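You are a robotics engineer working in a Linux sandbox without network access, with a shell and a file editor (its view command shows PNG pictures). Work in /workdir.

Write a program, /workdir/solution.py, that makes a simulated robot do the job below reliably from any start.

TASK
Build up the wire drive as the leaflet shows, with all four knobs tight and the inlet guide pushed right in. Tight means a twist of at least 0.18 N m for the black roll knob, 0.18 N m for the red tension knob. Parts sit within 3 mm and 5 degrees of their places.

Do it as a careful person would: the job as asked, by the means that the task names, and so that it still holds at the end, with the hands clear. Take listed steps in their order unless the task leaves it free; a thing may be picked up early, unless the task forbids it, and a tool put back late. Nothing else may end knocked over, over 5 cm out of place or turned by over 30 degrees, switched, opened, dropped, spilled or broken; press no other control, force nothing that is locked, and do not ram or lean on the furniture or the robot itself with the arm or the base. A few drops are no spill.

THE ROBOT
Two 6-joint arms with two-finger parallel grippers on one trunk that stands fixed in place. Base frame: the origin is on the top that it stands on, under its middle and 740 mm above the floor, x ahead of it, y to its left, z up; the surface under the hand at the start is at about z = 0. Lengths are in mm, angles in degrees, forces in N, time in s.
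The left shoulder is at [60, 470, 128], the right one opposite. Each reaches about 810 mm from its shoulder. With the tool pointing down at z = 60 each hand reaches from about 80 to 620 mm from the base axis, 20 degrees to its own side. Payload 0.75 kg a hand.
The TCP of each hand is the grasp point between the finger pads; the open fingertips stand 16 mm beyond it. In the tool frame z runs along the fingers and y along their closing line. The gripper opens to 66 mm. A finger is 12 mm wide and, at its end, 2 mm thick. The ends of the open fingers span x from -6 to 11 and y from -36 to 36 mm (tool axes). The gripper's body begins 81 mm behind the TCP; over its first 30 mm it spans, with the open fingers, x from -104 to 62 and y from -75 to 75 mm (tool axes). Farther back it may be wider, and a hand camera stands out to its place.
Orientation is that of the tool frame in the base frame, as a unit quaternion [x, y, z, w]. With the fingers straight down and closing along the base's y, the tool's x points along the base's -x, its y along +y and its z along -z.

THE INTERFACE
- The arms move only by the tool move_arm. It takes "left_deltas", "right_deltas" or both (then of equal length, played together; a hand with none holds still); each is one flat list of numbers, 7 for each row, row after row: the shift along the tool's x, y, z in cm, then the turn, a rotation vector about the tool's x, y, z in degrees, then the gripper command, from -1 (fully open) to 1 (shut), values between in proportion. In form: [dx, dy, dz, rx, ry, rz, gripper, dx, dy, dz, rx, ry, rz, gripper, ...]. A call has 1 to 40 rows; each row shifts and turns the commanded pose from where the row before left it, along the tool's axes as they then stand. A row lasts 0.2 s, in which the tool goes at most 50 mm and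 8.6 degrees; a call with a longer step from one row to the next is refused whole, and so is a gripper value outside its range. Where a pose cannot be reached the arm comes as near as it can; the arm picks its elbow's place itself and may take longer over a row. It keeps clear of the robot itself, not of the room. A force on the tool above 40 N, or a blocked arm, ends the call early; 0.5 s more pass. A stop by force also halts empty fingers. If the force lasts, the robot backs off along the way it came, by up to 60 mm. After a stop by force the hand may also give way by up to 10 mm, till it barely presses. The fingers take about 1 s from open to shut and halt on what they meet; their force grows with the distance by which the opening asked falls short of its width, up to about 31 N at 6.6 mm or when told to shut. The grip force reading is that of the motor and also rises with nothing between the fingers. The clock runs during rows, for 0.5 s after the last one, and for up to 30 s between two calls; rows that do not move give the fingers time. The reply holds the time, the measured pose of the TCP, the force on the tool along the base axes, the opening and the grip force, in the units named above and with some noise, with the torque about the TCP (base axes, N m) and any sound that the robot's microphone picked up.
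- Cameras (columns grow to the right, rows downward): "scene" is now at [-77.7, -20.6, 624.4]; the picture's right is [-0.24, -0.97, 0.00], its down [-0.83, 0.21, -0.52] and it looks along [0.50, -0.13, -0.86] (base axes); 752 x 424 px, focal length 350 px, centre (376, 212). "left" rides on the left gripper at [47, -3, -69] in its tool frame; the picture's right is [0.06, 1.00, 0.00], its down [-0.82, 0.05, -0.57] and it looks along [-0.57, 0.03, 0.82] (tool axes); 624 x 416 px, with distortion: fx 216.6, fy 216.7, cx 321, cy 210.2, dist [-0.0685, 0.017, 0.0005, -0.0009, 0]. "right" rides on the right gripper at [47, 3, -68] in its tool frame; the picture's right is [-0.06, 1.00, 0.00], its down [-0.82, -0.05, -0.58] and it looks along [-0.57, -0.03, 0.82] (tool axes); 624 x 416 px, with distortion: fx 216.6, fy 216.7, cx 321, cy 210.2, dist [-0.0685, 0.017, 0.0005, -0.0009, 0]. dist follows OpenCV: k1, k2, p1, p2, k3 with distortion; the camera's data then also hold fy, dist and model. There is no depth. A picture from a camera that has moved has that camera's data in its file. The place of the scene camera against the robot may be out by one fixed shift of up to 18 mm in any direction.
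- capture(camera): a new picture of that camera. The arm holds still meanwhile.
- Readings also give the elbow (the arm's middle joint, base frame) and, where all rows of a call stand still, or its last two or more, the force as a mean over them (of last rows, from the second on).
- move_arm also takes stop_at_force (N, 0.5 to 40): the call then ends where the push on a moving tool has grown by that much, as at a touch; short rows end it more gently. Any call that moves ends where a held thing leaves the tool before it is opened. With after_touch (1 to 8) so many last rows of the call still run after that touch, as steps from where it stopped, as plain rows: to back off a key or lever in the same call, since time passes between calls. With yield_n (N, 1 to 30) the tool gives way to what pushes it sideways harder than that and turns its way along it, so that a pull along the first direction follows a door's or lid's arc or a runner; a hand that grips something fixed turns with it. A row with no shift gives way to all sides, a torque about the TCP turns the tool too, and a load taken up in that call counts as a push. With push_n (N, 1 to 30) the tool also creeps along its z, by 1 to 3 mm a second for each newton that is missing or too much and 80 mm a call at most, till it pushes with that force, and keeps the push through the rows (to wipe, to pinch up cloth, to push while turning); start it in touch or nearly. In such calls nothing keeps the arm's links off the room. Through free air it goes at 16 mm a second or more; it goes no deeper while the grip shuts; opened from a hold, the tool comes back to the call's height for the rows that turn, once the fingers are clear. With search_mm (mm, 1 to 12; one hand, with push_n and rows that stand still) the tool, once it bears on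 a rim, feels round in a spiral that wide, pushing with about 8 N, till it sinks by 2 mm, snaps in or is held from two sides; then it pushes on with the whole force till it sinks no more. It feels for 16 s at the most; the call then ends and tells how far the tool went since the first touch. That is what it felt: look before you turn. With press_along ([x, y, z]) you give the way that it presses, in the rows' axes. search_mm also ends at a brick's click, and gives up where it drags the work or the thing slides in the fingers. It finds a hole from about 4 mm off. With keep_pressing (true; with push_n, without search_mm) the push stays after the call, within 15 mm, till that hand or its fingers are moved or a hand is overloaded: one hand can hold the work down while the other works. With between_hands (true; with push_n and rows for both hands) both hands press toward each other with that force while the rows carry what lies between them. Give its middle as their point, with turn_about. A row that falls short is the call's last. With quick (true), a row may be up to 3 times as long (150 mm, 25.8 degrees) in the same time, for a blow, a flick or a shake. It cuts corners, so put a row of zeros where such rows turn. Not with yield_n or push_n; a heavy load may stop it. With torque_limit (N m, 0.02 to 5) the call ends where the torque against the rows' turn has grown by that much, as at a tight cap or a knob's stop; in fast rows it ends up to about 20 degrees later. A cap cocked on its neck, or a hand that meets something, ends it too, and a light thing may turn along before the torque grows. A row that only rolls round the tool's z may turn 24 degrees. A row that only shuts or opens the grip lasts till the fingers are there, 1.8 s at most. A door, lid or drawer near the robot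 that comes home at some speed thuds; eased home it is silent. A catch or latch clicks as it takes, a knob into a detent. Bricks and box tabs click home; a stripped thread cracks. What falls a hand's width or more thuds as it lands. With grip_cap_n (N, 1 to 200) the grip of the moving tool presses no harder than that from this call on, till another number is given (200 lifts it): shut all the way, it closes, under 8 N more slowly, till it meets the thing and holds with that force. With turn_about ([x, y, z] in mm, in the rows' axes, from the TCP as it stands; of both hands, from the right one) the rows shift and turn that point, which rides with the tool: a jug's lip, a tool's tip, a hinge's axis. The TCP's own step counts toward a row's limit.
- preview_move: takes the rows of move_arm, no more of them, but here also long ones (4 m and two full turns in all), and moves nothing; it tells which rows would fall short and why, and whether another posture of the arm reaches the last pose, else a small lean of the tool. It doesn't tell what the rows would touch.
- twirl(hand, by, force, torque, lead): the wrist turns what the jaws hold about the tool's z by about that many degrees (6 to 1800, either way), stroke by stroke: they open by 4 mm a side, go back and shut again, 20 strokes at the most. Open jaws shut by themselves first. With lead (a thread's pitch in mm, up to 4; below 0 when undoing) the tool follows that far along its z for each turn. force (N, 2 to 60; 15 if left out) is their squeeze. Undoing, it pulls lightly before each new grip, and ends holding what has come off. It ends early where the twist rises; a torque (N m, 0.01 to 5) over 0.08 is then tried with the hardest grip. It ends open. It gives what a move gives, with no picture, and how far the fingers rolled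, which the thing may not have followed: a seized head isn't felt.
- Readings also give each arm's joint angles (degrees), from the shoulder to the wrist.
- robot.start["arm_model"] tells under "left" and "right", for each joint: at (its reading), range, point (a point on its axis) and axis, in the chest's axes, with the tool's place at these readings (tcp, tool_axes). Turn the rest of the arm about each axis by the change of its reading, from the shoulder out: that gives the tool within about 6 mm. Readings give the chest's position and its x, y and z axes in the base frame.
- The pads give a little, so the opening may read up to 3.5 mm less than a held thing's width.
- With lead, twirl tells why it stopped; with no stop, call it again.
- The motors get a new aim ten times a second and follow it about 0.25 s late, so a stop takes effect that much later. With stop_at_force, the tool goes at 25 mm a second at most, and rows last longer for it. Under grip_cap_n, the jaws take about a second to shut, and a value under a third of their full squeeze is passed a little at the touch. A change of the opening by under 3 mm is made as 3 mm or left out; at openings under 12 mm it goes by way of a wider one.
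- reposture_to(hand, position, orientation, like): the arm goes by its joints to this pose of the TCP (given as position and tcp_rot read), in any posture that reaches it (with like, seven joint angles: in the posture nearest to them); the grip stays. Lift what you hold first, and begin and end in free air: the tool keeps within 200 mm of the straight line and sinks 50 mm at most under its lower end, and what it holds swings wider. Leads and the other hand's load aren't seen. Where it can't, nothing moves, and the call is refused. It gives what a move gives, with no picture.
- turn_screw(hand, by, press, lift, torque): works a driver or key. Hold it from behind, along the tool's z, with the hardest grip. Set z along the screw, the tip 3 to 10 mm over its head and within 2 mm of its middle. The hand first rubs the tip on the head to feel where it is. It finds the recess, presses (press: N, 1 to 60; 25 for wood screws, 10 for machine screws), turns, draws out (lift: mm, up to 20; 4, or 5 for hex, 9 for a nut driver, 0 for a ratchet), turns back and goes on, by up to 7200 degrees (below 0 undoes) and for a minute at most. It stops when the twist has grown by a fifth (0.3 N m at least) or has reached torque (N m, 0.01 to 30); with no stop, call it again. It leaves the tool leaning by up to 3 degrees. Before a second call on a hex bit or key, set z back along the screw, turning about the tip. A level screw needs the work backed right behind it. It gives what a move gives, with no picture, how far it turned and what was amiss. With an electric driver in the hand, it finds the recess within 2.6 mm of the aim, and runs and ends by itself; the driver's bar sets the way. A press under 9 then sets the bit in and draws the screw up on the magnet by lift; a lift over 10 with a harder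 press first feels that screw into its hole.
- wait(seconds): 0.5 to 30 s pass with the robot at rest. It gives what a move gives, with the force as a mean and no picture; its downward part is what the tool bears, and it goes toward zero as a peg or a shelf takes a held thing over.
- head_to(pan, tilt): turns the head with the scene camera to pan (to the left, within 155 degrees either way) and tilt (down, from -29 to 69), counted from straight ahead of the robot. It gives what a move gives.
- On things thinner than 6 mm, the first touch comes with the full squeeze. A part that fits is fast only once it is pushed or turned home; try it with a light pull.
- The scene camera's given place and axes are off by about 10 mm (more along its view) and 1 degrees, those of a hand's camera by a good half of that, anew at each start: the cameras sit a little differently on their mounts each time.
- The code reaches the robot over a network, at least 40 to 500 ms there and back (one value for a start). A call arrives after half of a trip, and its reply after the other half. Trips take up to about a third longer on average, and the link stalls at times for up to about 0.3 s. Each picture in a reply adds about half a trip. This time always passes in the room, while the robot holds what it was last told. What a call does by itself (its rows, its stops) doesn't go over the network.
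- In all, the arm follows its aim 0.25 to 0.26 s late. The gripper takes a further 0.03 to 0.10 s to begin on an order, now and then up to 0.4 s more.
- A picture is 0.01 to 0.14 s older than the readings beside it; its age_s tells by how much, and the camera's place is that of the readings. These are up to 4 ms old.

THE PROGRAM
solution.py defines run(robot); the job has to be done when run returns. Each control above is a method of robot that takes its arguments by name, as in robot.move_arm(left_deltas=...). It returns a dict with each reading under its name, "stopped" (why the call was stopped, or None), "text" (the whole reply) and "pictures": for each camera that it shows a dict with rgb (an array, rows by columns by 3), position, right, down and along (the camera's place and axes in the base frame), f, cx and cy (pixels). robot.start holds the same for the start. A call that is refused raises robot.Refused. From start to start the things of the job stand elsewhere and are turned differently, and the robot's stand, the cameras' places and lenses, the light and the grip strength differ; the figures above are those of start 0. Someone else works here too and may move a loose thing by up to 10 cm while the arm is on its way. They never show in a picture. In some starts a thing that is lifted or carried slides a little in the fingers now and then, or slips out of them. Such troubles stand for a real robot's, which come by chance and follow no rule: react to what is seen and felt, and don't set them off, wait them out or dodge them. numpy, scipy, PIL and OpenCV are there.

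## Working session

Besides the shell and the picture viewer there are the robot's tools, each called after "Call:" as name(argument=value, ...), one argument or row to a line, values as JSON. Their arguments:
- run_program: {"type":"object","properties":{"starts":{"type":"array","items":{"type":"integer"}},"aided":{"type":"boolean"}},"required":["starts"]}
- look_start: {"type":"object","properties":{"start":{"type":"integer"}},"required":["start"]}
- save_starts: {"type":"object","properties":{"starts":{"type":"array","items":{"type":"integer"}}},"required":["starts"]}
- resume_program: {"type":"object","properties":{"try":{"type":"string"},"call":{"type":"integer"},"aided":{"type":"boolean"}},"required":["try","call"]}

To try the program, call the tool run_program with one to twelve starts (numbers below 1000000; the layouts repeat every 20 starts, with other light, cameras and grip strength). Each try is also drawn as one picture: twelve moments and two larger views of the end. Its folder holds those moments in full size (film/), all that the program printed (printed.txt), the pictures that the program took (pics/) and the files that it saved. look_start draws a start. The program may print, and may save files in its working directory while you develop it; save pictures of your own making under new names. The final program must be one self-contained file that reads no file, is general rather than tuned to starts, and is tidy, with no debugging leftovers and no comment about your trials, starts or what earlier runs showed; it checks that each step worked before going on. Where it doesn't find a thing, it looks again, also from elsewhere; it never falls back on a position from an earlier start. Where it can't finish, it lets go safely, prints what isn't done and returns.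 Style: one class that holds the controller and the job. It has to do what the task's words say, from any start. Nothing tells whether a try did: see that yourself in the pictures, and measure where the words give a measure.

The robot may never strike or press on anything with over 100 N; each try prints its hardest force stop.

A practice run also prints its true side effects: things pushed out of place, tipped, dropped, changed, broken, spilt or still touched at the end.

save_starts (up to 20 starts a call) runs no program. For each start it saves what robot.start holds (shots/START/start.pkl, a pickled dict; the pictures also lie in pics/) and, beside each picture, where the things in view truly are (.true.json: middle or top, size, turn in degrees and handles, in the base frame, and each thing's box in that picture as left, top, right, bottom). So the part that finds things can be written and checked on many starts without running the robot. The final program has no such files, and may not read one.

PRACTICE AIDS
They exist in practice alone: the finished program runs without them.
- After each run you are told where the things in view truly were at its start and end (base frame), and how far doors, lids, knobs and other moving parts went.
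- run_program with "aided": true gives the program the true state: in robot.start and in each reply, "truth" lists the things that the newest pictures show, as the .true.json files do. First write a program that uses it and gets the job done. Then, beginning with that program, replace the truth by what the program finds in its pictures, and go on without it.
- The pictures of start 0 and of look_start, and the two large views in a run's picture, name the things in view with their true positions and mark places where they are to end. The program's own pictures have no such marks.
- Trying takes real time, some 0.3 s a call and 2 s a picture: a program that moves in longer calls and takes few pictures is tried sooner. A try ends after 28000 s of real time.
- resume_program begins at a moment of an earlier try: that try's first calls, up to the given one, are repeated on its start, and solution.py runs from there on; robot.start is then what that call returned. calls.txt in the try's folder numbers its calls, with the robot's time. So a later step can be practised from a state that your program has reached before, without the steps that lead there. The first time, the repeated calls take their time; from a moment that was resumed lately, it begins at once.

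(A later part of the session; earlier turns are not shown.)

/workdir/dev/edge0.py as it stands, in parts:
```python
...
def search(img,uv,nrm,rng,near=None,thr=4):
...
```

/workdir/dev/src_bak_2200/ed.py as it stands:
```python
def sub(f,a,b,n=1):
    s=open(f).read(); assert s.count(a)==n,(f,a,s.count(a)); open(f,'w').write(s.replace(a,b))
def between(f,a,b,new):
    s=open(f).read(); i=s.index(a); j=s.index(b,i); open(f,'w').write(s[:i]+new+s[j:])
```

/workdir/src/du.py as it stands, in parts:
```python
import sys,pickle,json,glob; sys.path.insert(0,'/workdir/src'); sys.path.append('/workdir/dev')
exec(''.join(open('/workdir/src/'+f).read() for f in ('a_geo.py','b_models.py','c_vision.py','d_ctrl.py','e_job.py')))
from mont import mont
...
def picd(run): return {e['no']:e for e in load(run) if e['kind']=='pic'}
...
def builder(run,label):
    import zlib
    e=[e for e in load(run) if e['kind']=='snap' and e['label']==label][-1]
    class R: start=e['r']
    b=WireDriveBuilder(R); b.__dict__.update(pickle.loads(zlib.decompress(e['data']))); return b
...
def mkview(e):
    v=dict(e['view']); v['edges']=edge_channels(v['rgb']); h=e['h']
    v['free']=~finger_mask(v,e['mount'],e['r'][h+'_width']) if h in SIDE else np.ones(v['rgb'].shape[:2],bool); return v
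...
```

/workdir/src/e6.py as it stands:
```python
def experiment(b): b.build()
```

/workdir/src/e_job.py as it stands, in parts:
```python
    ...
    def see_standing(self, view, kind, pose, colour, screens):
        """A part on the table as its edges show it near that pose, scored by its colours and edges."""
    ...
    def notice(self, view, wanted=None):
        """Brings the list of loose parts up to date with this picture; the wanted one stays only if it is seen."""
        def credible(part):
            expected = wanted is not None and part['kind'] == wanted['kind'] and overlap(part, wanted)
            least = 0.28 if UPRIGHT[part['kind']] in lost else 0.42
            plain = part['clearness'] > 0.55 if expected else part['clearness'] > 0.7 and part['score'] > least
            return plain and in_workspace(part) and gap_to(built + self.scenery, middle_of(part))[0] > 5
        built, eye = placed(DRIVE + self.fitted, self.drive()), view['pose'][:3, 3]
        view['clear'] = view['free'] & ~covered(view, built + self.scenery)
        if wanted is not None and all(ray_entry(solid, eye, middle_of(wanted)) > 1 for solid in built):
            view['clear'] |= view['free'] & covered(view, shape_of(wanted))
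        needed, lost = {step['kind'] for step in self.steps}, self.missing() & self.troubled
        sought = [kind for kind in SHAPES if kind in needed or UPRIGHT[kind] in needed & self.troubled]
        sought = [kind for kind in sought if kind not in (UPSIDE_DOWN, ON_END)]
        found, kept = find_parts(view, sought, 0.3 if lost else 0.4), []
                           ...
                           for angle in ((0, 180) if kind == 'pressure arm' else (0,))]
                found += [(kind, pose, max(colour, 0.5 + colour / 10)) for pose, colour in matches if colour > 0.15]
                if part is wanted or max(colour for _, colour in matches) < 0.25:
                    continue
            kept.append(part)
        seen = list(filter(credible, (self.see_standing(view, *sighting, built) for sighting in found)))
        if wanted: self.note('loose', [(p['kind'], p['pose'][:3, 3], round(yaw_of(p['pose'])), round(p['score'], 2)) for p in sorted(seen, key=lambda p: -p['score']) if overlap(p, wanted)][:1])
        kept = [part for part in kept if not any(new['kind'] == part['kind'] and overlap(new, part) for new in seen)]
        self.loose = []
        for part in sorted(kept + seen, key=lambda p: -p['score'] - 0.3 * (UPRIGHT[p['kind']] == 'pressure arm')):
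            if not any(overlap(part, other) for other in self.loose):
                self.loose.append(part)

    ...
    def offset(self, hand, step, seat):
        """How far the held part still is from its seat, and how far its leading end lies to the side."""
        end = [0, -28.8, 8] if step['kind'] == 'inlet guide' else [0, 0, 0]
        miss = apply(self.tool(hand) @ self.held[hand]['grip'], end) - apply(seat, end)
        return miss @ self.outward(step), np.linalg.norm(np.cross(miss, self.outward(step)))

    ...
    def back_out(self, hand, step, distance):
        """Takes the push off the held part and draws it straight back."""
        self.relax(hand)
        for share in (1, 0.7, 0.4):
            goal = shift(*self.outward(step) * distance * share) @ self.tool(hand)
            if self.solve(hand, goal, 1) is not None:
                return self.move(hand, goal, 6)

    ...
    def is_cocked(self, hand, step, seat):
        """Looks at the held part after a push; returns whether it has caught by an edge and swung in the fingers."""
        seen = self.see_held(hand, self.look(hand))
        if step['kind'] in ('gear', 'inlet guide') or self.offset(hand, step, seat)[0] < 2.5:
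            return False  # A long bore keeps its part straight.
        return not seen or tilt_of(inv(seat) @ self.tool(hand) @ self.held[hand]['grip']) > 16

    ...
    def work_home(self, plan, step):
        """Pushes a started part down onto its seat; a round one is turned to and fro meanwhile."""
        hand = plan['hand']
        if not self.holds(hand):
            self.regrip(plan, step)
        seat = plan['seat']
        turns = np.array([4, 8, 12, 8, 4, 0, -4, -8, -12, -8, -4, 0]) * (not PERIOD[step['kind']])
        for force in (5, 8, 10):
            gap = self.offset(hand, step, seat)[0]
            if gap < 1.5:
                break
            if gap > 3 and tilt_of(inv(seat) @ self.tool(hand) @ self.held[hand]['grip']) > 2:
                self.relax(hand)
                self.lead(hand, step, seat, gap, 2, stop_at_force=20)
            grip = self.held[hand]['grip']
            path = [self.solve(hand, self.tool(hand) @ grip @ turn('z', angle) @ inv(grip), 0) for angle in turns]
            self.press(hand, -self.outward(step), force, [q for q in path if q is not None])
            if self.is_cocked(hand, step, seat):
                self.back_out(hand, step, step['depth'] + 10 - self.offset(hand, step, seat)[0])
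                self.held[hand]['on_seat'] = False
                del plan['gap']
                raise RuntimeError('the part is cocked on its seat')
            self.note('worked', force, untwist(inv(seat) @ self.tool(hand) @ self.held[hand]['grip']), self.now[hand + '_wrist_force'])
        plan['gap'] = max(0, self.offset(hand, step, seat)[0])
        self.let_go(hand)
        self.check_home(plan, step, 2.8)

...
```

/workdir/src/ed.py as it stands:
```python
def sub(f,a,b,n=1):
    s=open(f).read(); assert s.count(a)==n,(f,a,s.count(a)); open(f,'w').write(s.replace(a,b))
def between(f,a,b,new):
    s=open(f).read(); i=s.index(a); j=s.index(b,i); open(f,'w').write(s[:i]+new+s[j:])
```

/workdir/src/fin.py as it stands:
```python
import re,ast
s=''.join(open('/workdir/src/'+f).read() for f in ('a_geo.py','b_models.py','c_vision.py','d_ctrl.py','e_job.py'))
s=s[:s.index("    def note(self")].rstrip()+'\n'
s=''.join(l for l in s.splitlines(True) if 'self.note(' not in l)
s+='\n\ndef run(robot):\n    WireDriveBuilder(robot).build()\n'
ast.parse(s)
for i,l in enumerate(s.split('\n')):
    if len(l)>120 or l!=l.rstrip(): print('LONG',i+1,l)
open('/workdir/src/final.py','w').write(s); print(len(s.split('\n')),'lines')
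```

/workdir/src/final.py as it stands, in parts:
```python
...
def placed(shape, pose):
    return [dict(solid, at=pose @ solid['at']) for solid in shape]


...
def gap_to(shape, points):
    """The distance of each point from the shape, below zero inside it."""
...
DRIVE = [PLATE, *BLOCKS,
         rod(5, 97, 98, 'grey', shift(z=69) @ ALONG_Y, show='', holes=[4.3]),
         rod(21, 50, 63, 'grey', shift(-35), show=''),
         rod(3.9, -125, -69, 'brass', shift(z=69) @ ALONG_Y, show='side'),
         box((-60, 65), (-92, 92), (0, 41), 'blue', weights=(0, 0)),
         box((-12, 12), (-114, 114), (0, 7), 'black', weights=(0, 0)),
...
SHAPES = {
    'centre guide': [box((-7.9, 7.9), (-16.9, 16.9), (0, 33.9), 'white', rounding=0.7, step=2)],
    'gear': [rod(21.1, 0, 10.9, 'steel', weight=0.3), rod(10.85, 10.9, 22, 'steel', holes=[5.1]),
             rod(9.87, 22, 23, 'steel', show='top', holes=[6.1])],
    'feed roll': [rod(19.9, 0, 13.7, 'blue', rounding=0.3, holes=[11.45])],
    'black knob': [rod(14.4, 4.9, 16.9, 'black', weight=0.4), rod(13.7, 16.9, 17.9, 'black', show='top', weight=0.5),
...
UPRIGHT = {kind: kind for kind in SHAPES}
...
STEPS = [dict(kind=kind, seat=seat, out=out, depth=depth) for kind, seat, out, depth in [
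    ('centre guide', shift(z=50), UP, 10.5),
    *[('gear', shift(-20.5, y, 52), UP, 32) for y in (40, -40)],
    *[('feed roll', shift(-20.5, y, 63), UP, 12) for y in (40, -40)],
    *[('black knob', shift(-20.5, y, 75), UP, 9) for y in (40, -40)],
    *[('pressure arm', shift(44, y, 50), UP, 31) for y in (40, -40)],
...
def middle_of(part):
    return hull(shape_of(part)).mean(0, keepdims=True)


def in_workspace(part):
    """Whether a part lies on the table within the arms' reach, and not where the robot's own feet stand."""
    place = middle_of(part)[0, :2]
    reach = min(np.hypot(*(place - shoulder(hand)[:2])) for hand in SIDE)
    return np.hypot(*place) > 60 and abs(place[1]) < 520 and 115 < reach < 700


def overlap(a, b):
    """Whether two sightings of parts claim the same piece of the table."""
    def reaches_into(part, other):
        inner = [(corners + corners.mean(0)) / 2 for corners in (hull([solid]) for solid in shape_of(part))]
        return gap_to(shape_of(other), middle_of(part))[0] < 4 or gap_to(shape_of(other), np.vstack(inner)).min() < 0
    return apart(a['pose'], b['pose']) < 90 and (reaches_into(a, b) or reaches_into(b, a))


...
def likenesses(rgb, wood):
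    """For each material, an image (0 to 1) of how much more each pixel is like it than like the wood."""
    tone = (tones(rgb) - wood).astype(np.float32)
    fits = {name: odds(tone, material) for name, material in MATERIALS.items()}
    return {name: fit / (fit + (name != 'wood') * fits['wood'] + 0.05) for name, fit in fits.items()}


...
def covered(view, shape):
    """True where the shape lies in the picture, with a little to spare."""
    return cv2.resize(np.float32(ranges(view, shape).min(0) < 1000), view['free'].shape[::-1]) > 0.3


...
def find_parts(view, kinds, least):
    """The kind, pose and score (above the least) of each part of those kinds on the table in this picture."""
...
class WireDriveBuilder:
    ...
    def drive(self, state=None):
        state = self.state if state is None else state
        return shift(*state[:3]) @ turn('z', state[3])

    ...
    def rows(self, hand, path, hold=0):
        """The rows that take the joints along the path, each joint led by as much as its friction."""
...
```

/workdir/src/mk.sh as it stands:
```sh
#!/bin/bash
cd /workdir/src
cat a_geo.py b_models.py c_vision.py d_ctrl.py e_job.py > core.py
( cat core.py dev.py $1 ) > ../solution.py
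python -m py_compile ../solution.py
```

View /workdir/v/a.png

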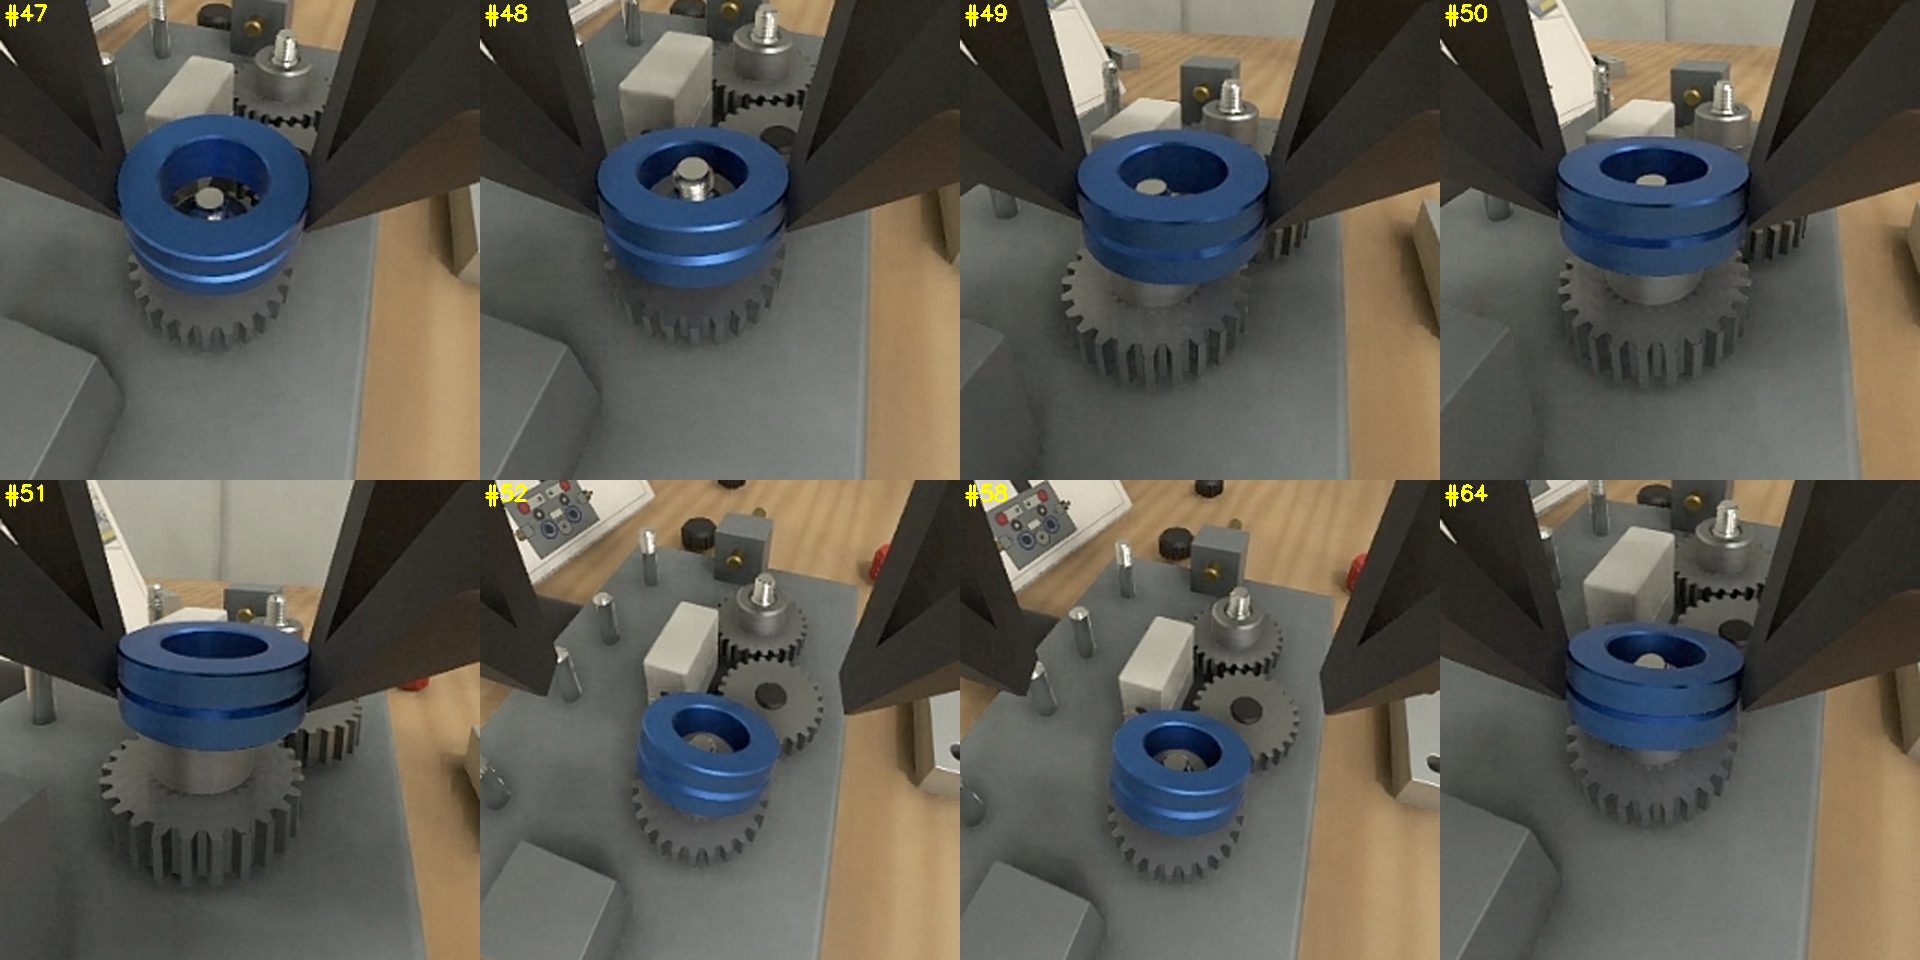

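```bash
cd /workdir/src; python - <<'E'
from ed import *
sub('e_job.py',"""            if self.is_cocked(hand, step, seat):
                self.back_out(hand, step, step['depth'] + 10""","""            if self.is_cocked(hand, step, seat) or self.offset(hand, step, seat)[0] > 0.8 * step['depth']:
                self.back_out(hand, step, step['depth'] + 10""")
sub('e_job.py',"if step['kind'] in ('gear', 'inlet guide') or self.offset","if step['kind'] in ('gear', 'inlet guide') or self.offset")
E
python - <<'E'
import re,glob,numpy as np
for f in sorted(glob.glob('/workdir/runs/03[1-9]_*/printed.txt')):
    kind=None; rows=[]
    for l in open(f):
        m=re.search(r'== STEP ([a-z ]+) \[',l)
        if m: kind=m.group(1)
        m=re.search(r'(pressed|worked \d+) \[([^\]]*)\]',l)
        if m and kind in ('feed roll','centre guide','pressure arm','gear'):
            v=np.array(m.group(2).split(),float); rows.append((kind,m.group(1),v[2],np.hypot(*v[3:5])))
    for i,r in enumerate(rows):
        if r[1].startswith('worked') and r[2]>0.55*dict(zip(('feed roll','centre guide','pressure arm','gear'),(12,10.5,31,32)))[r[0]]: print(f.split('/')[3],r[0],[(x[1],round(x[2],1),round(x[3])) for x in rows[max(0,i-1):i+2] if x[0]==r[0]])
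E
cat > t15.py <<'E'
from du import *
import zlib
for run,label,no in (('038_start208',1,38),('039_start223',2,41),('039_start223',2,43)):
    b=builder(run,label); e=picd(run)[no]; v=mkview(e); v['like']=likenesses(v['rgb'],e['wood']); b.troubled={'gear'}
    built=placed(DRIVE+b.fitted,b.drive()); v['clear']=v['free']&~covered(v,built+b.scenery)
    for s in find_parts(v,[k for k in SHAPES if UPRIGHT[k]=='gear'],0.4):
        p=b.see_standing(v,*s,built)
        if p['clearness']>0.7 and p['score']>0.5: print(run,no,p['kind'],middle_of(p)[0].round(),'col %.2f clear %.2f score %.2f'%(s[2],p['clearness'],p['score']))
E
python t15.py
```

```text
031_start163 gear [('worked 5', np.float64(15.3), 6), ('worked 8', np.float64(22.6), 6), ('worked 10', np.float64(23.8), 1)]
031_start163 gear [('worked 8', np.float64(22.6), 6), ('worked 10', np.float64(23.8), 1)]
033_start172 gear [('pressed', np.float64(18.6), 7), ('worked 5', np.float64(24.2), 1), ('worked 8', np.float64(16.1), 6)]
033_start173 gear [('pressed', np.float64(17.9), 7), ('worked 5', np.float64(21.2), 6), ('worked 8', np.float64(15.5), 5)]
039_start216 feed roll [('pressed', np.float64(6.1), 14), ('worked 5', np.float64(12.2), 1), ('worked 8', np.float64(11.3), 6)]
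039_start216 feed roll [('worked 5', np.float64(12.2), 1), ('worked 8', np.float64(11.3), 6), ('worked 10', np.float64(12.0), 2)]
039_start216 feed roll [('worked 8', np.float64(11.3), 6), ('worked 10', np.float64(12.0), 2), ('pressed', np.float64(0.9), 5)]
038_start208 38 gear [181. 183.  15.] col 0.72 clear 1.10 score 0.80
038_start208 38 gear [261. 368.  15.] col 0.69 clear 1.01 score 0.69
038_start208 38 gear [ 437. -113.   14.] col 0.55 clear 0.93 score 0.51
038_start208 38 gear leaning by 25 about 0 [176. 181.  19.] col 0.76 clear 1.10 score 0.84
038_start208 38 gear leaning by 25 about 0 [178. 180.  19.] col 0.74 clear 1.00 score 0.74
038_start208 38 gear leaning by 25 about 0 [257. 365.  19.] col 0.76 clear 1.00 score 0.76
038_start208 38 gear leaning by 25 about 0 [258. 361.  18.] col 0.73 clear 0.96 score 0.70
038_start208 38 gear leaning by 25 about 0 [ 436. -113.   19.] col 0.60 clear 0.91 score 0.55
038_start208 38 gear leaning by 25 about 0 [ 436. -113.   19.] col 0.60 clear 0.91 score 0.55
038_start208 38 gear leaning by 90 about 0 [176. 181.  21.] col 0.77 clear 1.10 score 0.84
038_start208 38 gear leaning by 90 about 0 [167. 173.  20.] col 0.79 clear 1.07 score 0.84
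038_start208 38 gear leaning by 90 about 0 [250. 363.  20.] col 0.73 clear 1.06 score 0.78
038_start208 38 gear leaning by 90 about 0 [246. 354.  20.] col 0.73 clear 1.10 score 0.80
038_start208 38 gear leaning by 90 about 0 [ 391. -254.   22.] col 0.55 clear 0.94 score 0.52
038_start208 38 gear leaning by 90 about 0 [ 425. -268.   20.] col 0.52 clear 1.10 score 0.57
038_start208 38 gear leaning by 90 about 0 [ 426. -119.   21.] col 0.63 clear 0.93 score 0.58
038_start208 38 gear leaning by 133 about 0 [169. 181.  14.] col 0.73 clear 1.10 score 0.80
038_start208 38 gear leaning by 133 about 0 [173. 174.  15.] col 0.76 clear 1.10 score 0.84
038_start208 38 gear leaning by 133 about 0 [254. 365.  15.] col 0.70 clear 1.00 score 0.70
038_start208 38 gear leaning by 133 about 0 [259. 360.  16.] col 0.72 clear 1.07 score 0.77
038_start208 38 gear leaning by 133 about 0 [ 388. -252.   15.] col 0.57 clear 1.10 score 0.63
038_start208 38 gear leaning by 133 about 0 [ 431. -123.   15.] col 0.61 clear 1.03 score 0.63
038_start208 38 gear leaning by 133 about 0 [ 428. -119.   14.] col 0.60 clear 1.10 score 0.65
038_start208 38 gear leaning by 180 about 0 [175. 179.  12.] col 0.70 clear 0.93 score 0.65
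038_start208 38 gear leaning by 180 about 0 [253. 361.  12.] col 0.67 clear 0.97 score 0.65
038_start208 38 gear leaning by 180 about 0 [ 427. -111.   12.] col 0.54 clear 0.94 score 0.51
039_start223 41 gear [409.  77.  15.] col 0.73 clear 1.10 score 0.80
039_start223 41 gear leaning by 25 about 0 [407.  77.  19.] col 0.78 clear 1.10 score 0.85
039_start223 41 gear leaning by 25 about 0 [406.  75.  18.] col 0.77 clear 1.10 score 0.85
039_start223 41 gear leaning by 90 about 0 [402.  78.  20.] col 0.76 clear 1.10 score 0.84
039_start223 41 gear leaning by 90 about 0 [404.  73.  21.] col 0.75 clear 1.10 score 0.83
039_start223 41 gear leaning by 90 about 0 [ 403. -241.   21.] col 0.57 clear 0.92 score 0.52
039_start223 41 gear leaning by 90 about 0 [ 402. -243.   20.] col 0.58 clear 1.01 score 0.58
039_start223 41 gear leaning by 90 about 0 [ 432. -274.   21.] col 0.48 clear 1.10 score 0.53
039_start223 41 gear leaning by 90 about 0 [ 438. -169.   21.] col 0.54 clear 1.10 score 0.59
039_start223 41 gear leaning by 133 about 0 [399.  82.  15.] col 0.72 clear 1.10 score 0.79
039_start223 41 gear leaning by 133 about 0 [403.  74.  16.] col 0.72 clear 0.93 score 0.67
039_start223 41 gear leaning by 133 about 0 [ 403. -244.   15.] col 0.54 clear 1.10 score 0.60
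039_start223 41 gear leaning by 133 about 0 [ 406. -255.   15.] col 0.55 clear 1.10 score 0.60
039_start223 41 gear leaning by 180 about 0 [400.  76.  12.] col 0.72 clear 1.10 score 0.79
039_start223 43 gear [444.  -7.  15.] col 0.75 clear 1.10 score 0.83
039_start223 43 gear leaning by 25 about 0 [440.  -8.  19.] col 0.80 clear 1.10 score 0.88
039_start223 43 gear leaning by 25 about 0 [440.  -8.  19.] col 0.80 clear 1.10 score 0.88
039_start223 43 gear leaning by 90 about 0 [ 403. -244.   21.] col 0.57 clear 0.95 score 0.54
039_start223 43 gear leaning by 90 about 0 [ 433. -276.   22.] col 0.48 clear 1.10 score 0.53
039_start223 43 gear leaning by 90 about 0 [425.  -4.  20.] col 0.78 clear 1.10 score 0.86
039_start223 43 gear leaning by 90 about 0 [425.  -7.  21.] col 0.78 clear 1.10 score 0.86
039_start223 43 gear leaning by 90 about 0 [ 440. -170.   21.] col 0.55 clear 1.07 score 0.58
039_start223 43 gear leaning by 133 about 0 [ 403. -244.   15.] col 0.54 clear 1.10 score 0.60
039_start223 43 gear leaning by 133 about 0 [ 405. -254.   15.] col 0.55 clear 1.03 score 0.56
039_start223 43 gear leaning by 133 about 0 [ 438. -166.   16.] col 0.52 clear 1.08 score 0.56
039_start223 43 gear leaning by 133 about 0 [433.  -1.  14.] col 0.74 clear 1.10 score 0.81
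039_start223 43 gear leaning by 133 about 0 [435.  -9.  15.] col 0.73 clear 0.90 score 0.66
039_start223 43 gear leaning by 180 about 0 [434.  -7.  12.] col 0.73 clear 1.10 score 0.80
```

```bash
cd /workdir/src; python - <<'E'
from ed import *
sub('e_job.py',"""            return plain and in_workspace(part) and gap_to(built + self.scenery, middle_of(part))[0] > 5
        built, eye""","""            return plain and in_workspace(part) and gap_to(built + self.scenery, middle_of(part))[0] > 5

        def rank(part):
            \"\"\"From afar the ways in which a part may lie look alike, so the known or upright one is favoured.\"\"\"
            known = [other['kind'] for other in self.loose if overlap(part, other)] or UPRIGHT.values()
            favoured = eye[2] > 450 and part['kind'] in known
            return part['score'] + 0.12 * favoured + 0.3 * (UPRIGHT[part['kind']] == 'pressure arm')
        built, eye""")
sub('e_job.py',"""        self.loose = []
        for part in sorted(kept + seen, key=lambda p: -p['score'] - 0.3 * (UPRIGHT[p['kind']] == 'pressure arm')):
""","""        ranked, self.loose = sorted(kept + seen, key=rank, reverse=True), []
        for part in ranked:
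""")
sub('e_job.py',"if step['kind'] in ('gear', 'inlet guide') or self.offset","if step['kind'] in ('gear', 'inlet guide') or self.offset")
E
cat > t15.py <<'E'
from du import *
import zlib
for run,label,no in (('038_start208',1,38),('039_start223',2,41),('039_start223',2,43)):
    b=builder(run,label); e=picd(run)[no]; v=mkview(e); v['like']=likenesses(v['rgb'],e['wood']); b.troubled={'gear'}; b.steps=STEPS[label:]
    b.notice(v); print([(p['kind'],*middle_of(p)[0,:2].round()) for p in b.loose])
E
python t15.py; python fin.py; ./mk.sh e6.py
```

```text
[('pressure arm', 406.0, -281.0), ('pressure arm', 443.0, -99.0), ('gear', 181.0, 183.0), ('inlet guide', 277.0, 181.0), ('gear', 261.0, 368.0), ('red knob', 195.0, -228.0), ('black knob', 296.0, -218.0), ('red knob', 254.0, -83.0), ('black knob', 366.0, -153.0), ('feed roll', 361.0, 354.0), ('feed roll', 311.0, 271.0)]
[('pressure arm', 411.0, -278.0), ('pressure arm', 438.0, -145.0), ('gear', 409.0, 77.0), ('inlet guide', 108.0, 210.0), ('black knob', 286.0, -269.0), ('red knob', 205.0, -244.0), ('red knob', 187.0, -307.0), ('feed roll', 268.0, 197.0), ('black knob', 325.0, -199.0), ('feed roll', 151.0, -33.0)]
[('pressure arm', 411.0, -278.0), ('pressure arm', 438.0, -145.0), ('gear', 444.0, -7.0), ('inlet guide', 108.0, 210.0), ('black knob', 286.0, -269.0), ('red knob', 187.0, -307.0), ('red knob', 205.0, -244.0), ('feed roll', 268.0, 197.0), ('black knob', 325.0, -199.0), ('feed roll', 151.0, -33.0)]
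1895 lines
```

Call:
run_program(
  starts=[224,225,226,227,228,229,230,231,232,233,234,235],
)

```text
start 224: the program ran to its end; ended at 1627 s after 776 calls; force stops 0; side effects: none; picture: runs/041_start224/film.png
truly, at the start (base frame, mm): centre guide middle [101.0, 48.0, 17.0], turned -3.0 degrees; inlet guide middle [220.0, 134.0, 8.0], turned 86.0 degrees; drive gear middle [219.0, -42.0, 12.0], turned 134.0 degrees; blue feed roll middle [369.0, 114.0, 7.0], turned 60.0 degrees; pressure arm middle [180.0, -260.0, 14.0], turned 48.0 degrees; drive gear middle [446.0, -4.0, 12.0], turned 180.0 degrees; blue feed roll middle [484.0, 213.0, 7.0], turned -111.0 degrees; pressure arm middle [400.0, -428.0, 14.0], turned 66.0 degrees; black roll knob middle [368.0, -275.0, 10.0], turned 72.0 degrees; red tension knob middle [255.0, -130.0, 14.0], turned 18.0 degrees; black roll knob middle [269.0, -227.0, 10.0], turned 74.0 degrees; red tension knob middle [228.0, -370.0, 14.0], turned -63.0 degrees; wire drive leaflet middle [636.0, -154.0, 133.0], turned -97.0 degrees
truly, at the end (base frame, mm): centre guide middle [340.0, -100.0, 67.0], turned 91.0 degrees; inlet guide middle [340.0, -7.0, 69.0], turned -73.0 degrees; drive gear middle [320.0, -60.0, 64.0], turned -145.0 degrees; blue feed roll middle [320.0, -59.0, 69.0], turned -6.0 degrees; pressure arm middle [369.0, -140.0, 64.0], turned -90.0 degrees; drive gear middle [320.0, -140.0, 64.0], turned -123.0 degrees; blue feed roll middle [319.0, -139.0, 69.0], turned -124.0 degrees; pressure arm middle [369.0, -60.0, 64.0], turned -89.0 degrees; black roll knob middle [319.0, -140.0, 85.0], turned -171.0 degrees; red tension knob middle [384.0, -37.0, 86.0], turned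 -150.0 degrees; black roll knob middle [320.0, -60.0, 85.0], turned -132.0 degrees; red tension knob middle [384.0, -163.0, 86.0], turned 167.0 degrees

start 225: the program ran to its end; ended at 1637 s after 782 calls; force stops 0; side effects: none; picture: runs/041_start225/film.png
truly, at the start (base frame, mm): centre guide middle [167.0, 142.0, 17.0], turned 17.0 degrees; inlet guide middle [333.0, 146.0, 8.0], turned 112.0 degrees; drive gear middle [352.0, 336.0, 12.0], turned -158.0 degrees; blue feed roll middle [484.0, 63.0, 7.0], turned 157.0 degrees; pressure arm middle [200.0, -278.0, 14.0], turned 179.0 degrees; drive gear middle [218.0, -50.0, 12.0], turned 2.0 degrees; blue feed roll middle [152.0, 253.0, 7.0], turned 88.0 degrees; pressure arm middle [497.0, -388.0, 14.0], turned 115.0 degrees; black roll knob middle [380.0, -140.0, 10.0], turned 49.0 degrees; red tension knob middle [255.0, -105.0, 14.0], turned 1.0 degrees; black roll knob middle [350.0, -274.0, 10.0], turned 64.0 degrees; red tension knob middle [282.0, -195.0, 14.0], turned -40.0 degrees; wire drive leaflet middle [644.0, -41.0, 133.0], turned -96.0 degrees
truly, at the end (base frame, mm): centre guide middle [340.0, 0.0, 67.0], turned -88.0 degrees; inlet guide middle [340.0, 93.0, 69.0], turned -22.0 degrees; drive gear middle [320.0, 40.0, 64.0], turned 106.0 degrees; blue feed roll middle [320.0, 40.0, 69.0], turned 171.0 degrees; pressure arm middle [369.0, -40.0, 64.0], turned -90.0 degrees; drive gear middle [320.0, -40.0, 64.0], turned 74.0 degrees; blue feed roll middle [320.0, -40.0, 69.0], turned 179.0 degrees; pressure arm middle [369.0, 40.0, 64.0], turned -90.0 degrees; black roll knob middle [320.0, -40.0, 85.0], turned 139.0 degrees; red tension knob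 middle [384.0, -63.0, 86.0], turned 174.0 degrees; black roll knob middle [319.0, 40.0, 85.0], turned 147.0 degrees; red tension knob middle [384.0, 63.0, 86.0], turned -61.0 degrees

start 226: the program ran to its end; ended at 1533 s after 756 calls; force stops 0; side effects: none; picture: runs/041_start226/film.png
truly, at the start (base frame, mm): centre guide middle [85.0, 68.0, 17.0], turned 70.0 degrees; inlet guide middle [98.0, 214.0, 8.0], turned 60.0 degrees; drive gear middle [231.0, 155.0, 12.0], turned -24.0 degrees; blue feed roll middle [364.0, -186.0, 7.0], turned 9.0 degrees; pressure arm middle [212.0, -401.0, 14.0], turned -112.0 degrees; drive gear middle [21.0, 114.0, 12.0], turned -134.0 degrees; blue feed roll middle [334.0, 59.0, 7.0], turned 36.0 degrees; pressure arm middle [438.0, -444.0, 14.0], turned 76.0 degrees; black roll knob middle [245.0, -210.0, 10.0], turned 171.0 degrees; red tension knob middle [75.0, -139.0, 14.0], turned -48.0 degrees; black roll knob middle [276.0, -271.0, 10.0], turned -167.0 degrees; red tension knob middle [151.0, -199.0, 14.0], turned -81.0 degrees; wire drive leaflet middle [536.0, -43.0, 133.0], turned -91.0 degrees
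truly, at the end (base frame, mm): centre guide middle [240.0, -50.0, 67.0], turned -91.0 degrees; inlet guide middle [240.0, 43.0, 69.0], turned -104.0 degrees; drive gear middle [219.0, -10.0, 64.0], turned -107.0 degrees; blue feed roll middle [219.0, -11.0, 69.0], turned 69.0 degrees; pressure arm middle [269.0, -90.0, 64.0], turned -89.0 degrees; drive gear middle [220.0, -90.0, 64.0], turned -70.0 degrees; blue feed roll middle [220.0, -90.0, 69.0], turned 84.0 degrees; pressure arm middle [269.0, -9.0, 64.0], turned -91.0 degrees; black roll knob middle [219.0, -10.0, 85.0], turned 24.0 degrees; red tension knob middle [284.0, -113.0, 86.0], turned 1.0 degrees; black roll knob middle [219.0, -90.0, 85.0], turned 37.0 degrees; red tension knob middle [284.0, 13.0, 86.0], turned 123.0 degrees

start 227: the program ran to its end; ended at 1285 s after 719 calls; force stops 0; side effects: none; picture: runs/041_start227/film.png
truly, at the start (base frame, mm): centre guide middle [313.0, 94.0, 17.0], turned 127.0 degrees; inlet guide middle [318.0, 159.0, 8.0], turned 68.0 degrees; drive gear middle [455.0, 58.0, 12.0], turned -74.0 degrees; blue feed roll middle [180.0, -63.0, 7.0], turned -103.0 degrees; pressure arm middle [512.0, -400.0, 14.0], turned -73.0 degrees; drive gear middle [414.0, 183.0, 12.0], turned 40.0 degrees; blue feed roll middle [149.0, 124.0, 7.0], turned 99.0 degrees; pressure arm middle [494.0, -37.0, 14.0], turned -90.0 degrees; black roll knob middle [466.0, -244.0, 10.0], turned -65.0 degrees; red tension knob middle [185.0, -139.0, 14.0], turned 110.0 degrees; black roll knob middle [342.0, -272.0, 10.0], turned 98.0 degrees; red tension knob middle [166.0, -358.0, 14.0], turned 81.0 degrees; wire drive leaflet middle [659.0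, -15.0, 133.0], turned -90.0 degrees
truly, at the end (base frame, mm): centre guide middle [340.0, -99.0, 67.0], turned -90.0 degrees; inlet guide middle [340.0, -7.0, 69.0], turned -179.0 degrees; drive gear middle [319.0, -60.0, 64.0], turned -137.0 degrees; blue feed roll middle [319.0, -60.0, 69.0], turned -88.0 degrees; pressure arm middle [369.0, -60.0, 64.0], turned -89.0 degrees; drive gear middle [320.0, -140.0, 64.0], turned 101.0 degrees; blue feed roll middle [319.0, -140.0, 69.0], turned 66.0 degrees; pressure arm middle [369.0, -139.0, 64.0], turned -91.0 degrees; black roll knob middle [320.0, -140.0, 85.0], turned 129.0 degrees; red tension knob middle [384.0, -37.0, 86.0], turned -58.0 degrees; black roll knob middle [320.0, -60.0, 85.0], turned -112.0 degrees; red tension knob middle [384.0, -163.0, 86.0], turned -101.0 degrees

start 228: the program ran to its end; ended at 1419 s after 770 calls; force stops 0; side effects: none; picture: runs/041_start228/film.png
truly, at the start (base frame, mm): centre guide middle [198.0, 32.0, 17.0], turned -58.0 degrees; inlet guide middle [275.0, 179.0, 8.0], turned 54.0 degrees; drive gear middle [174.0, 179.0, 12.0], turned -36.0 degrees; blue feed roll middle [311.0, 270.0, 7.0], turned -111.0 degrees; pressure arm middle [410.0, -293.0, 14.0], turned -24.0 degrees; drive gear middle [258.0, 369.0, 12.0], turned -165.0 degrees; blue feed roll middle [361.0, 355.0, 7.0], turned -144.0 degrees; pressure arm middle [442.0, -104.0, 14.0], turned 109.0 degrees; black roll knob middle [368.0, -166.0, 10.0], turned 165.0 degrees; red tension knob middle [252.0, -93.0, 14.0], turned 24.0 degrees; black roll knob middle [296.0, -231.0, 10.0], turned 178.0 degrees; red tension knob middle [192.0, -243.0, 14.0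], turned -90.0 degrees
truly, at the end (base frame, mm): centre guide middle [340.0, 0.0, 67.0], turned 90.0 degrees; inlet guide middle [340.0, 93.0, 69.0], turned -169.0 degrees; drive gear middle [320.0, 40.0, 64.0], turned -130.0 degrees; blue feed roll middle [320.0, 40.0, 69.0], turned 175.0 degrees; pressure arm middle [369.0, 40.0, 64.0], turned -91.0 degrees; drive gear middle [320.0, -40.0, 64.0], turned 73.0 degrees; blue feed roll middle [320.0, -41.0, 69.0], turned 109.0 degrees; pressure arm middle [369.0, -40.0, 64.0], turned -90.0 degrees; black roll knob middle [320.0, -40.0, 85.0], turned -40.0 degrees; red tension knob middle [384.0, -63.0, 86.0], turned -157.0 degrees; black roll knob middle [319.0, 40.0, 85.0], turned -95.0 degrees; red tension knob middle [384.0, 63.0, 86.0], turned 142.0 degrees

start 229: the program ran to its end; ended at 1435 s after 791 calls; force stops 0; side effects: none; picture: runs/041_start229/film.png
truly, at the start (base frame, mm): centre guide middle [219.0, 286.0, 17.0], turned -37.0 degrees; inlet guide middle [288.0, 209.0, 8.0], turned 59.0 degrees; drive gear middle [343.0, 314.0, 12.0], turned -84.0 degrees; blue feed roll middle [177.0, 81.0, 7.0], turned -27.0 degrees; pressure arm middle [191.0, -127.0, 14.0], turned -37.0 degrees; drive gear middle [155.0, 346.0, 12.0], turned 5.0 degrees; blue feed roll middle [463.0, 146.0, 7.0], turned 92.0 degrees; pressure arm middle [567.0, -246.0, 14.0], turned 70.0 degrees; black roll knob middle [362.0, -151.0, 10.0], turned -107.0 degrees; red tension knob middle [303.0, -116.0, 14.0], turned -66.0 degrees; black roll knob middle [253.0, -259.0, 10.0], turned 82.0 degrees; red tension knob middle [162.0, -207.0, 14.0], turned -18.0 degrees; wire drive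 leaflet middle [656.0, 37.0, 133.0], turned -87.0 degrees
truly, at the end (base frame, mm): centre guide middle [340.0, 51.0, 67.0], turned 88.0 degrees; inlet guide middle [340.0, 143.0, 69.0], turned -166.0 degrees; drive gear middle [319.0, 90.0, 64.0], turned -166.0 degrees; blue feed roll middle [319.0, 91.0, 69.0], turned 77.0 degrees; pressure arm middle [369.0, 90.0, 64.0], turned -90.0 degrees; drive gear middle [320.0, 10.0, 64.0], turned 108.0 degrees; blue feed roll middle [320.0, 10.0, 69.0], turned 136.0 degrees; pressure arm middle [369.0, 11.0, 64.0], turned -91.0 degrees; black roll knob middle [319.0, 10.0, 85.0], turned 95.0 degrees; red tension knob middle [384.0, -13.0, 86.0], turned 72.0 degrees; black roll knob middle [319.0, 90.0, 85.0], turned 167.0 degrees; red tension knob middle [384.0, 113.0, 86.0], turned 78.0 degrees

start 230: the program ran to its end; ended at 1369 s after 754 calls; force stops 0; side effects: none; picture: runs/041_start230/film.png
truly, at the start (base frame, mm): centre guide middle [128.0, 231.0, 17.0], turned 179.0 degrees; inlet guide middle [323.0, 297.0, 8.0], turned 126.0 degrees; drive gear middle [148.0, 69.0, 12.0], turned 154.0 degrees; blue feed roll middle [121.0, 339.0, 7.0], turned 32.0 degrees; pressure arm middle [96.0, -291.0, 14.0], turned 87.0 degrees; drive gear middle [391.0, 357.0, 12.0], turned 135.0 degrees; blue feed roll middle [188.0, 198.0, 7.0], turned 120.0 degrees; pressure arm middle [344.0, -352.0, 14.0], turned 8.0 degrees; black roll knob middle [161.0, -24.0, 10.0], turned -86.0 degrees; red tension knob middle [222.0, -154.0, 14.0], turned -124.0 degrees; black roll knob middle [158.0, -159.0, 10.0], turned -39.0 degrees; red tension knob middle [349.0, -146.0, 14.0],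 turned 28.0 degrees; wire drive leaflet middle [596.0, 155.0, 133.0], turned -85.0 degrees
truly, at the end (base frame, mm): centre guide middle [290.0, 50.0, 67.0], turned -90.0 degrees; inlet guide middle [290.0, 143.0, 69.0], turned -169.0 degrees; drive gear middle [270.0, 10.0, 64.0], turned -167.0 degrees; blue feed roll middle [270.0, 10.0, 69.0], turned -126.0 degrees; pressure arm middle [319.0, 10.0, 64.0], turned -90.0 degrees; drive gear middle [270.0, 90.0, 64.0], turned 46.0 degrees; blue feed roll middle [270.0, 91.0, 69.0], turned 180.0 degrees; pressure arm middle [318.0, 90.0, 64.0], turned -90.0 degrees; black roll knob middle [269.0, 90.0, 85.0], turned 160.0 degrees; red tension knob middle [334.0, 113.0, 86.0], turned -126.0 degrees; black roll knob middle [269.0, 10.0, 85.0], turned 34.0 degrees; red tension knob middle [334.0, -13.0, 86.0], turned -129.0 degrees; wire drive leaflet middle [596.0, 155.0, 133.0], turned -85.0 degrees

start 231: the program ran to its end; ended at 1492 s after 770 calls; force stops 0; side effects: none; picture: runs/041_start231/film.png
truly, at the start (base frame, mm): centre guide middle [361.0, 154.0, 17.0], turned 105.0 degrees; inlet guide middle [250.0, 275.0, 8.0], turned 76.0 degrees; drive gear middle [418.0, 369.0, 12.0], turned -104.0 degrees; blue feed roll middle [218.0, 65.0, 7.0], turned -91.0 degrees; pressure arm middle [471.0, -319.0, 14.0], turned -101.0 degrees; drive gear middle [185.0, -38.0, 12.0], turned -122.0 degrees; blue feed roll middle [283.0, 179.0, 7.0], turned -116.0 degrees; pressure arm middle [102.0, -179.0, 14.0], turned -118.0 degrees; black roll knob middle [456.0, -96.0, 10.0], turned 109.0 degrees; red tension knob middle [254.0, -186.0, 14.0], turned 153.0 degrees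; black roll knob middle [402.0, -235.0, 10.0], turned 141.0 degrees; red tension knob middle [260.0, -293.0, 14.0], turned -73.0 degrees; wire drive leaflet middle [626.0, -3.0, 133.0], turned -92.0 degrees
truly, at the end (base frame, mm): centre guide middle [340.0, 0.0, 67.0], turned 90.0 degrees; inlet guide middle [340.0, 93.0, 69.0], turned -165.0 degrees; drive gear middle [320.0, -40.0, 64.0], turned 154.0 degrees; blue feed roll middle [320.0, 41.0, 69.0], turned 163.0 degrees; pressure arm middle [369.0, 40.0, 64.0], turned -91.0 degrees; drive gear middle [320.0, 40.0, 64.0], turned -49.0 degrees; blue feed roll middle [320.0, -40.0, 69.0], turned 150.0 degrees; pressure arm middle [369.0, -40.0, 64.0], turned -90.0 degrees; black roll knob middle [320.0, 40.0, 85.0], turned 175.0 degrees; red tension knob middle [384.0, 63.0, 86.0], turned 125.0 degrees; black roll knob middle [320.0, -40.0, 85.0], turned -24.0 degrees; red tension knob middle [384.0, -63.0, 86.0], turned 118.0 degrees

start 232: the program ran to its end; ended at 1257 s after 732 calls; force stops 0; side effects: none; picture: runs/041_start232/film.png
truly, at the start (base frame, mm): centre guide middle [80.0, 69.0, 17.0], turned 18.0 degrees; inlet guide middle [344.0, 288.0, 8.0], turned 96.0 degrees; drive gear middle [474.0, 146.0, 12.0], turned 136.0 degrees; blue feed roll middle [404.0, -175.0, 7.0], turned 39.0 degrees; pressure arm middle [130.0, -189.0, 14.0], turned -86.0 degrees; drive gear middle [322.0, 212.0, 12.0], turned 16.0 degrees; blue feed roll middle [167.0, 58.0, 7.0], turned 83.0 degrees; pressure arm middle [348.0, -336.0, 14.0], turned 12.0 degrees; black roll knob middle [237.0, -112.0, 10.0], turned 54.0 degrees; red tension knob middle [169.0, -70.0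, 14.0], turned 106.0 degrees; black roll knob middle [340.0, -236.0, 10.0], turned 16.0 degrees; red tension knob middle [233.0, -257.0, 14.0], turned -104.0 degrees; wire drive leaflet middle [656.0, -46.0, 133.0], turned -90.0 degrees
truly, at the end (base frame, mm): centre guide middle [340.0, 0.0, 67.0], turned 89.0 degrees; inlet guide middle [340.0, 93.0, 69.0], turned -127.0 degrees; drive gear middle [320.0, -40.0, 64.0], turned 46.0 degrees; blue feed roll middle [319.0, -40.0, 69.0], turned 69.0 degrees; pressure arm middle [369.0, 39.0, 64.0], turned -89.0 degrees; drive gear middle [320.0, 40.0, 64.0], turned -78.0 degrees; blue feed roll middle [320.0, 40.0, 69.0], turned -178.0 degrees; pressure arm middle [369.0, -40.0, 64.0], turned -90.0 degrees; black roll knob middle [320.0, 40.0, 85.0], turned 116.0 degrees; red tension knob middle [384.0, -63.0, 86.0], turned 174.0 degrees; black roll knob middle [319.0, -40.0, 85.0], turned -149.0 degrees; red tension knob middle [384.0, 63.0, 86.0], turned -132.0 degrees

start 233: the program ran to its end; ended at 1378 s after 744 calls; force stops 0; side effects: none; picture: runs/041_start233/film.png
truly, at the start (base frame, mm): centre guide middle [228.0, 126.0, 17.0], turned -86.0 degrees; inlet guide middle [282.0, 114.0, 8.0], turned 87.0 degrees; drive gear middle [148.0, -125.0, 12.0], turned -100.0 degrees; blue feed roll middle [70.0, 110.0, 7.0], turned -141.0 degrees; pressure arm middle [358.0, -225.0, 14.0], turned -18.0 degrees; drive gear middle [277.0, 210.0, 12.0], turned 147.0 degrees; blue feed roll middle [514.0, 253.0, 7.0], turned -32.0 degrees; pressure arm middle [460.0, -376.0, 14.0], turned 161.0 degrees; black roll knob middle [229.0, -275.0, 10.0], turned -98.0 degrees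; red tension knob middle [253.0, -189.0, 14.0], turned 129.0 degrees; black roll knob middle [280.0, -326.0, 10.0], turned -97.0 degrees; red tension knob middle [137.0, -264.0, 14.0], turned 66.0 degrees; wire drive leaflet middle [553.0, -25.0, 133.0], turned -90.0 degrees
truly, at the end (base frame, mm): centre guide middle [290.0, -50.0, 67.0], turned -90.0 degrees; inlet guide middle [290.0, 43.0, 69.0], turned -36.0 degrees; drive gear middle [270.0, -90.0, 64.0], turned -136.0 degrees; blue feed roll middle [270.0, -90.0, 69.0], turned -81.0 degrees; pressure arm middle [319.0, -90.0, 64.0], turned -90.0 degrees; drive gear middle [270.0, -10.0, 64.0], turned 50.0 degrees; blue feed roll middle [270.0, -9.0, 69.0], turned -3.0 degrees; pressure arm middle [318.0, -10.0, 64.0], turned -90.0 degrees; black roll knob middle [269.0, -10.0, 85.0], turned 113.0 degrees; red tension knob middle [334.0, -113.0, 86.0], turned -90.0 degrees; black roll knob middle [269.0, -90.0, 85.0], turned 107.0 degrees; red tension knob middle [334.0, 13.0, 86.0], turned -89.0 degrees

start 234: the program ran to its end; ended at 1570 s after 813 calls; force stops 0; side effects: none; picture: runs/041_start234/film.png
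truly, at the start (base frame, mm): centre guide middle [100.0, 93.0, 17.0], turned -85.0 degrees; inlet guide middle [305.0, 249.0, 8.0], turned 83.0 degrees; drive gear middle [507.0, 308.0, 12.0], turned 154.0 degrees; blue feed roll middle [472.0, 54.0, 7.0], turned -129.0 degrees; pressure arm middle [401.0, -401.0, 14.0], turned -123.0 degrees; drive gear middle [373.0, 146.0, 12.0], turned -37.0 degrees; blue feed roll middle [370.0, 234.0, 7.0], turned 61.0 degrees; pressure arm middle [65.0, -190.0, 14.0], turned -177.0 degrees; black roll knob middle [394.0, -147.0, 10.0], turned 42.0 degrees; red tension knob middle [235.0, -164.0, 14.0], turned 112.0 degrees; black roll knob middle [300.0, -193.0, 10.0], turned -52.0 degrees; red tension knob middle [170.0, -214.0, 14.0], turned 48.0 degrees; wire drive leaflet middle [620.0, -54.0, 133.0], turned -92.0 degrees
truly, at the end (base frame, mm): centre guide middle [340.0, 0.0, 67.0], turned 89.0 degrees; inlet guide middle [340.0, 93.0, 69.0], turned -170.0 degrees; drive gear middle [319.0, 40.0, 64.0], turned 74.0 degrees; blue feed roll middle [320.0, -41.0, 69.0], turned -122.0 degrees; pressure arm middle [369.0, 40.0, 64.0], turned -90.0 degrees; drive gear middle [320.0, -40.0, 64.0], turned 17.0 degrees; blue feed roll middle [320.0, 40.0, 69.0], turned -33.0 degrees; pressure arm middle [369.0, -40.0, 64.0], turned -90.0 degrees; black roll knob middle [320.0, -40.0, 85.0], turned -120.0 degrees; red tension knob middle [384.0, -63.0, 86.0], turned -55.0 degrees; black roll knob middle [319.0, 40.0, 85.0], turned 27.0 degrees; red tension knob middle [384.0, 63.0, 86.0], turned 15.0 degrees

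start 235: the program ran to its end; ended at 1524 s after 749 calls; force stops 0; side effects: none; picture: runs/041_start235/film.png
truly, at the start (base frame, mm): centre guide middle [215.0, 5.0, 17.0], turned -45.0 degrees; inlet guide middle [235.0, 288.0, 8.0], turned 107.0 degrees; drive gear middle [253.0, 147.0, 12.0], turned -168.0 degrees; blue feed roll middle [352.0, 182.0, 7.0], turned 159.0 degrees; pressure arm middle [453.0, -201.0, 14.0], turned -38.0 degrees; drive gear middle [588.0, 208.0, 12.0], turned 25.0 degrees; blue feed roll middle [154.0, -60.0, 7.0], turned 144.0 degrees; pressure arm middle [415.0, -372.0, 14.0], turned 78.0 degrees; black roll knob middle [252.0, -132.0, 10.0], turned 168.0 degrees; red tension knob middle [301.0, -151.0, 14.0], turned 94.0 degrees; black roll knob middle [294.0, -235.0, 10.0], turned -99.0 degrees; red tension knob middle [232.0, -311.0, 14.0], turned -74.0 degrees; wire drive leaflet middle [631.0, -100.0, 133.0], turned -86.0 degrees
truly, at the end (base frame, mm): centre guide middle [340.0, 0.0, 67.0], turned 90.0 degrees; inlet guide middle [340.0, 93.0, 69.0], turned -23.0 degrees; drive gear middle [319.0, 40.0, 64.0], turned 104.0 degrees; blue feed roll middle [320.0, -40.0, 69.0], turned 71.0 degrees; pressure arm middle [369.0, -40.0, 64.0], turned -90.0 degrees; drive gear middle [320.0, -40.0, 64.0], turned -64.0 degrees; blue feed roll middle [319.0, 40.0, 69.0], turned 111.0 degrees; pressure arm middle [368.0, 40.0, 64.0], turned -90.0 degrees; black roll knob middle [320.0, 40.0, 85.0], turned -121.0 degrees; red tension knob middle [384.0, 63.0, 86.0], turned 47.0 degrees; black roll knob middle [319.0, -40.0, 85.0], turned 93.0 degrees; red tension knob middle [384.0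, -63.0, 86.0], turned 118.0 degrees
```

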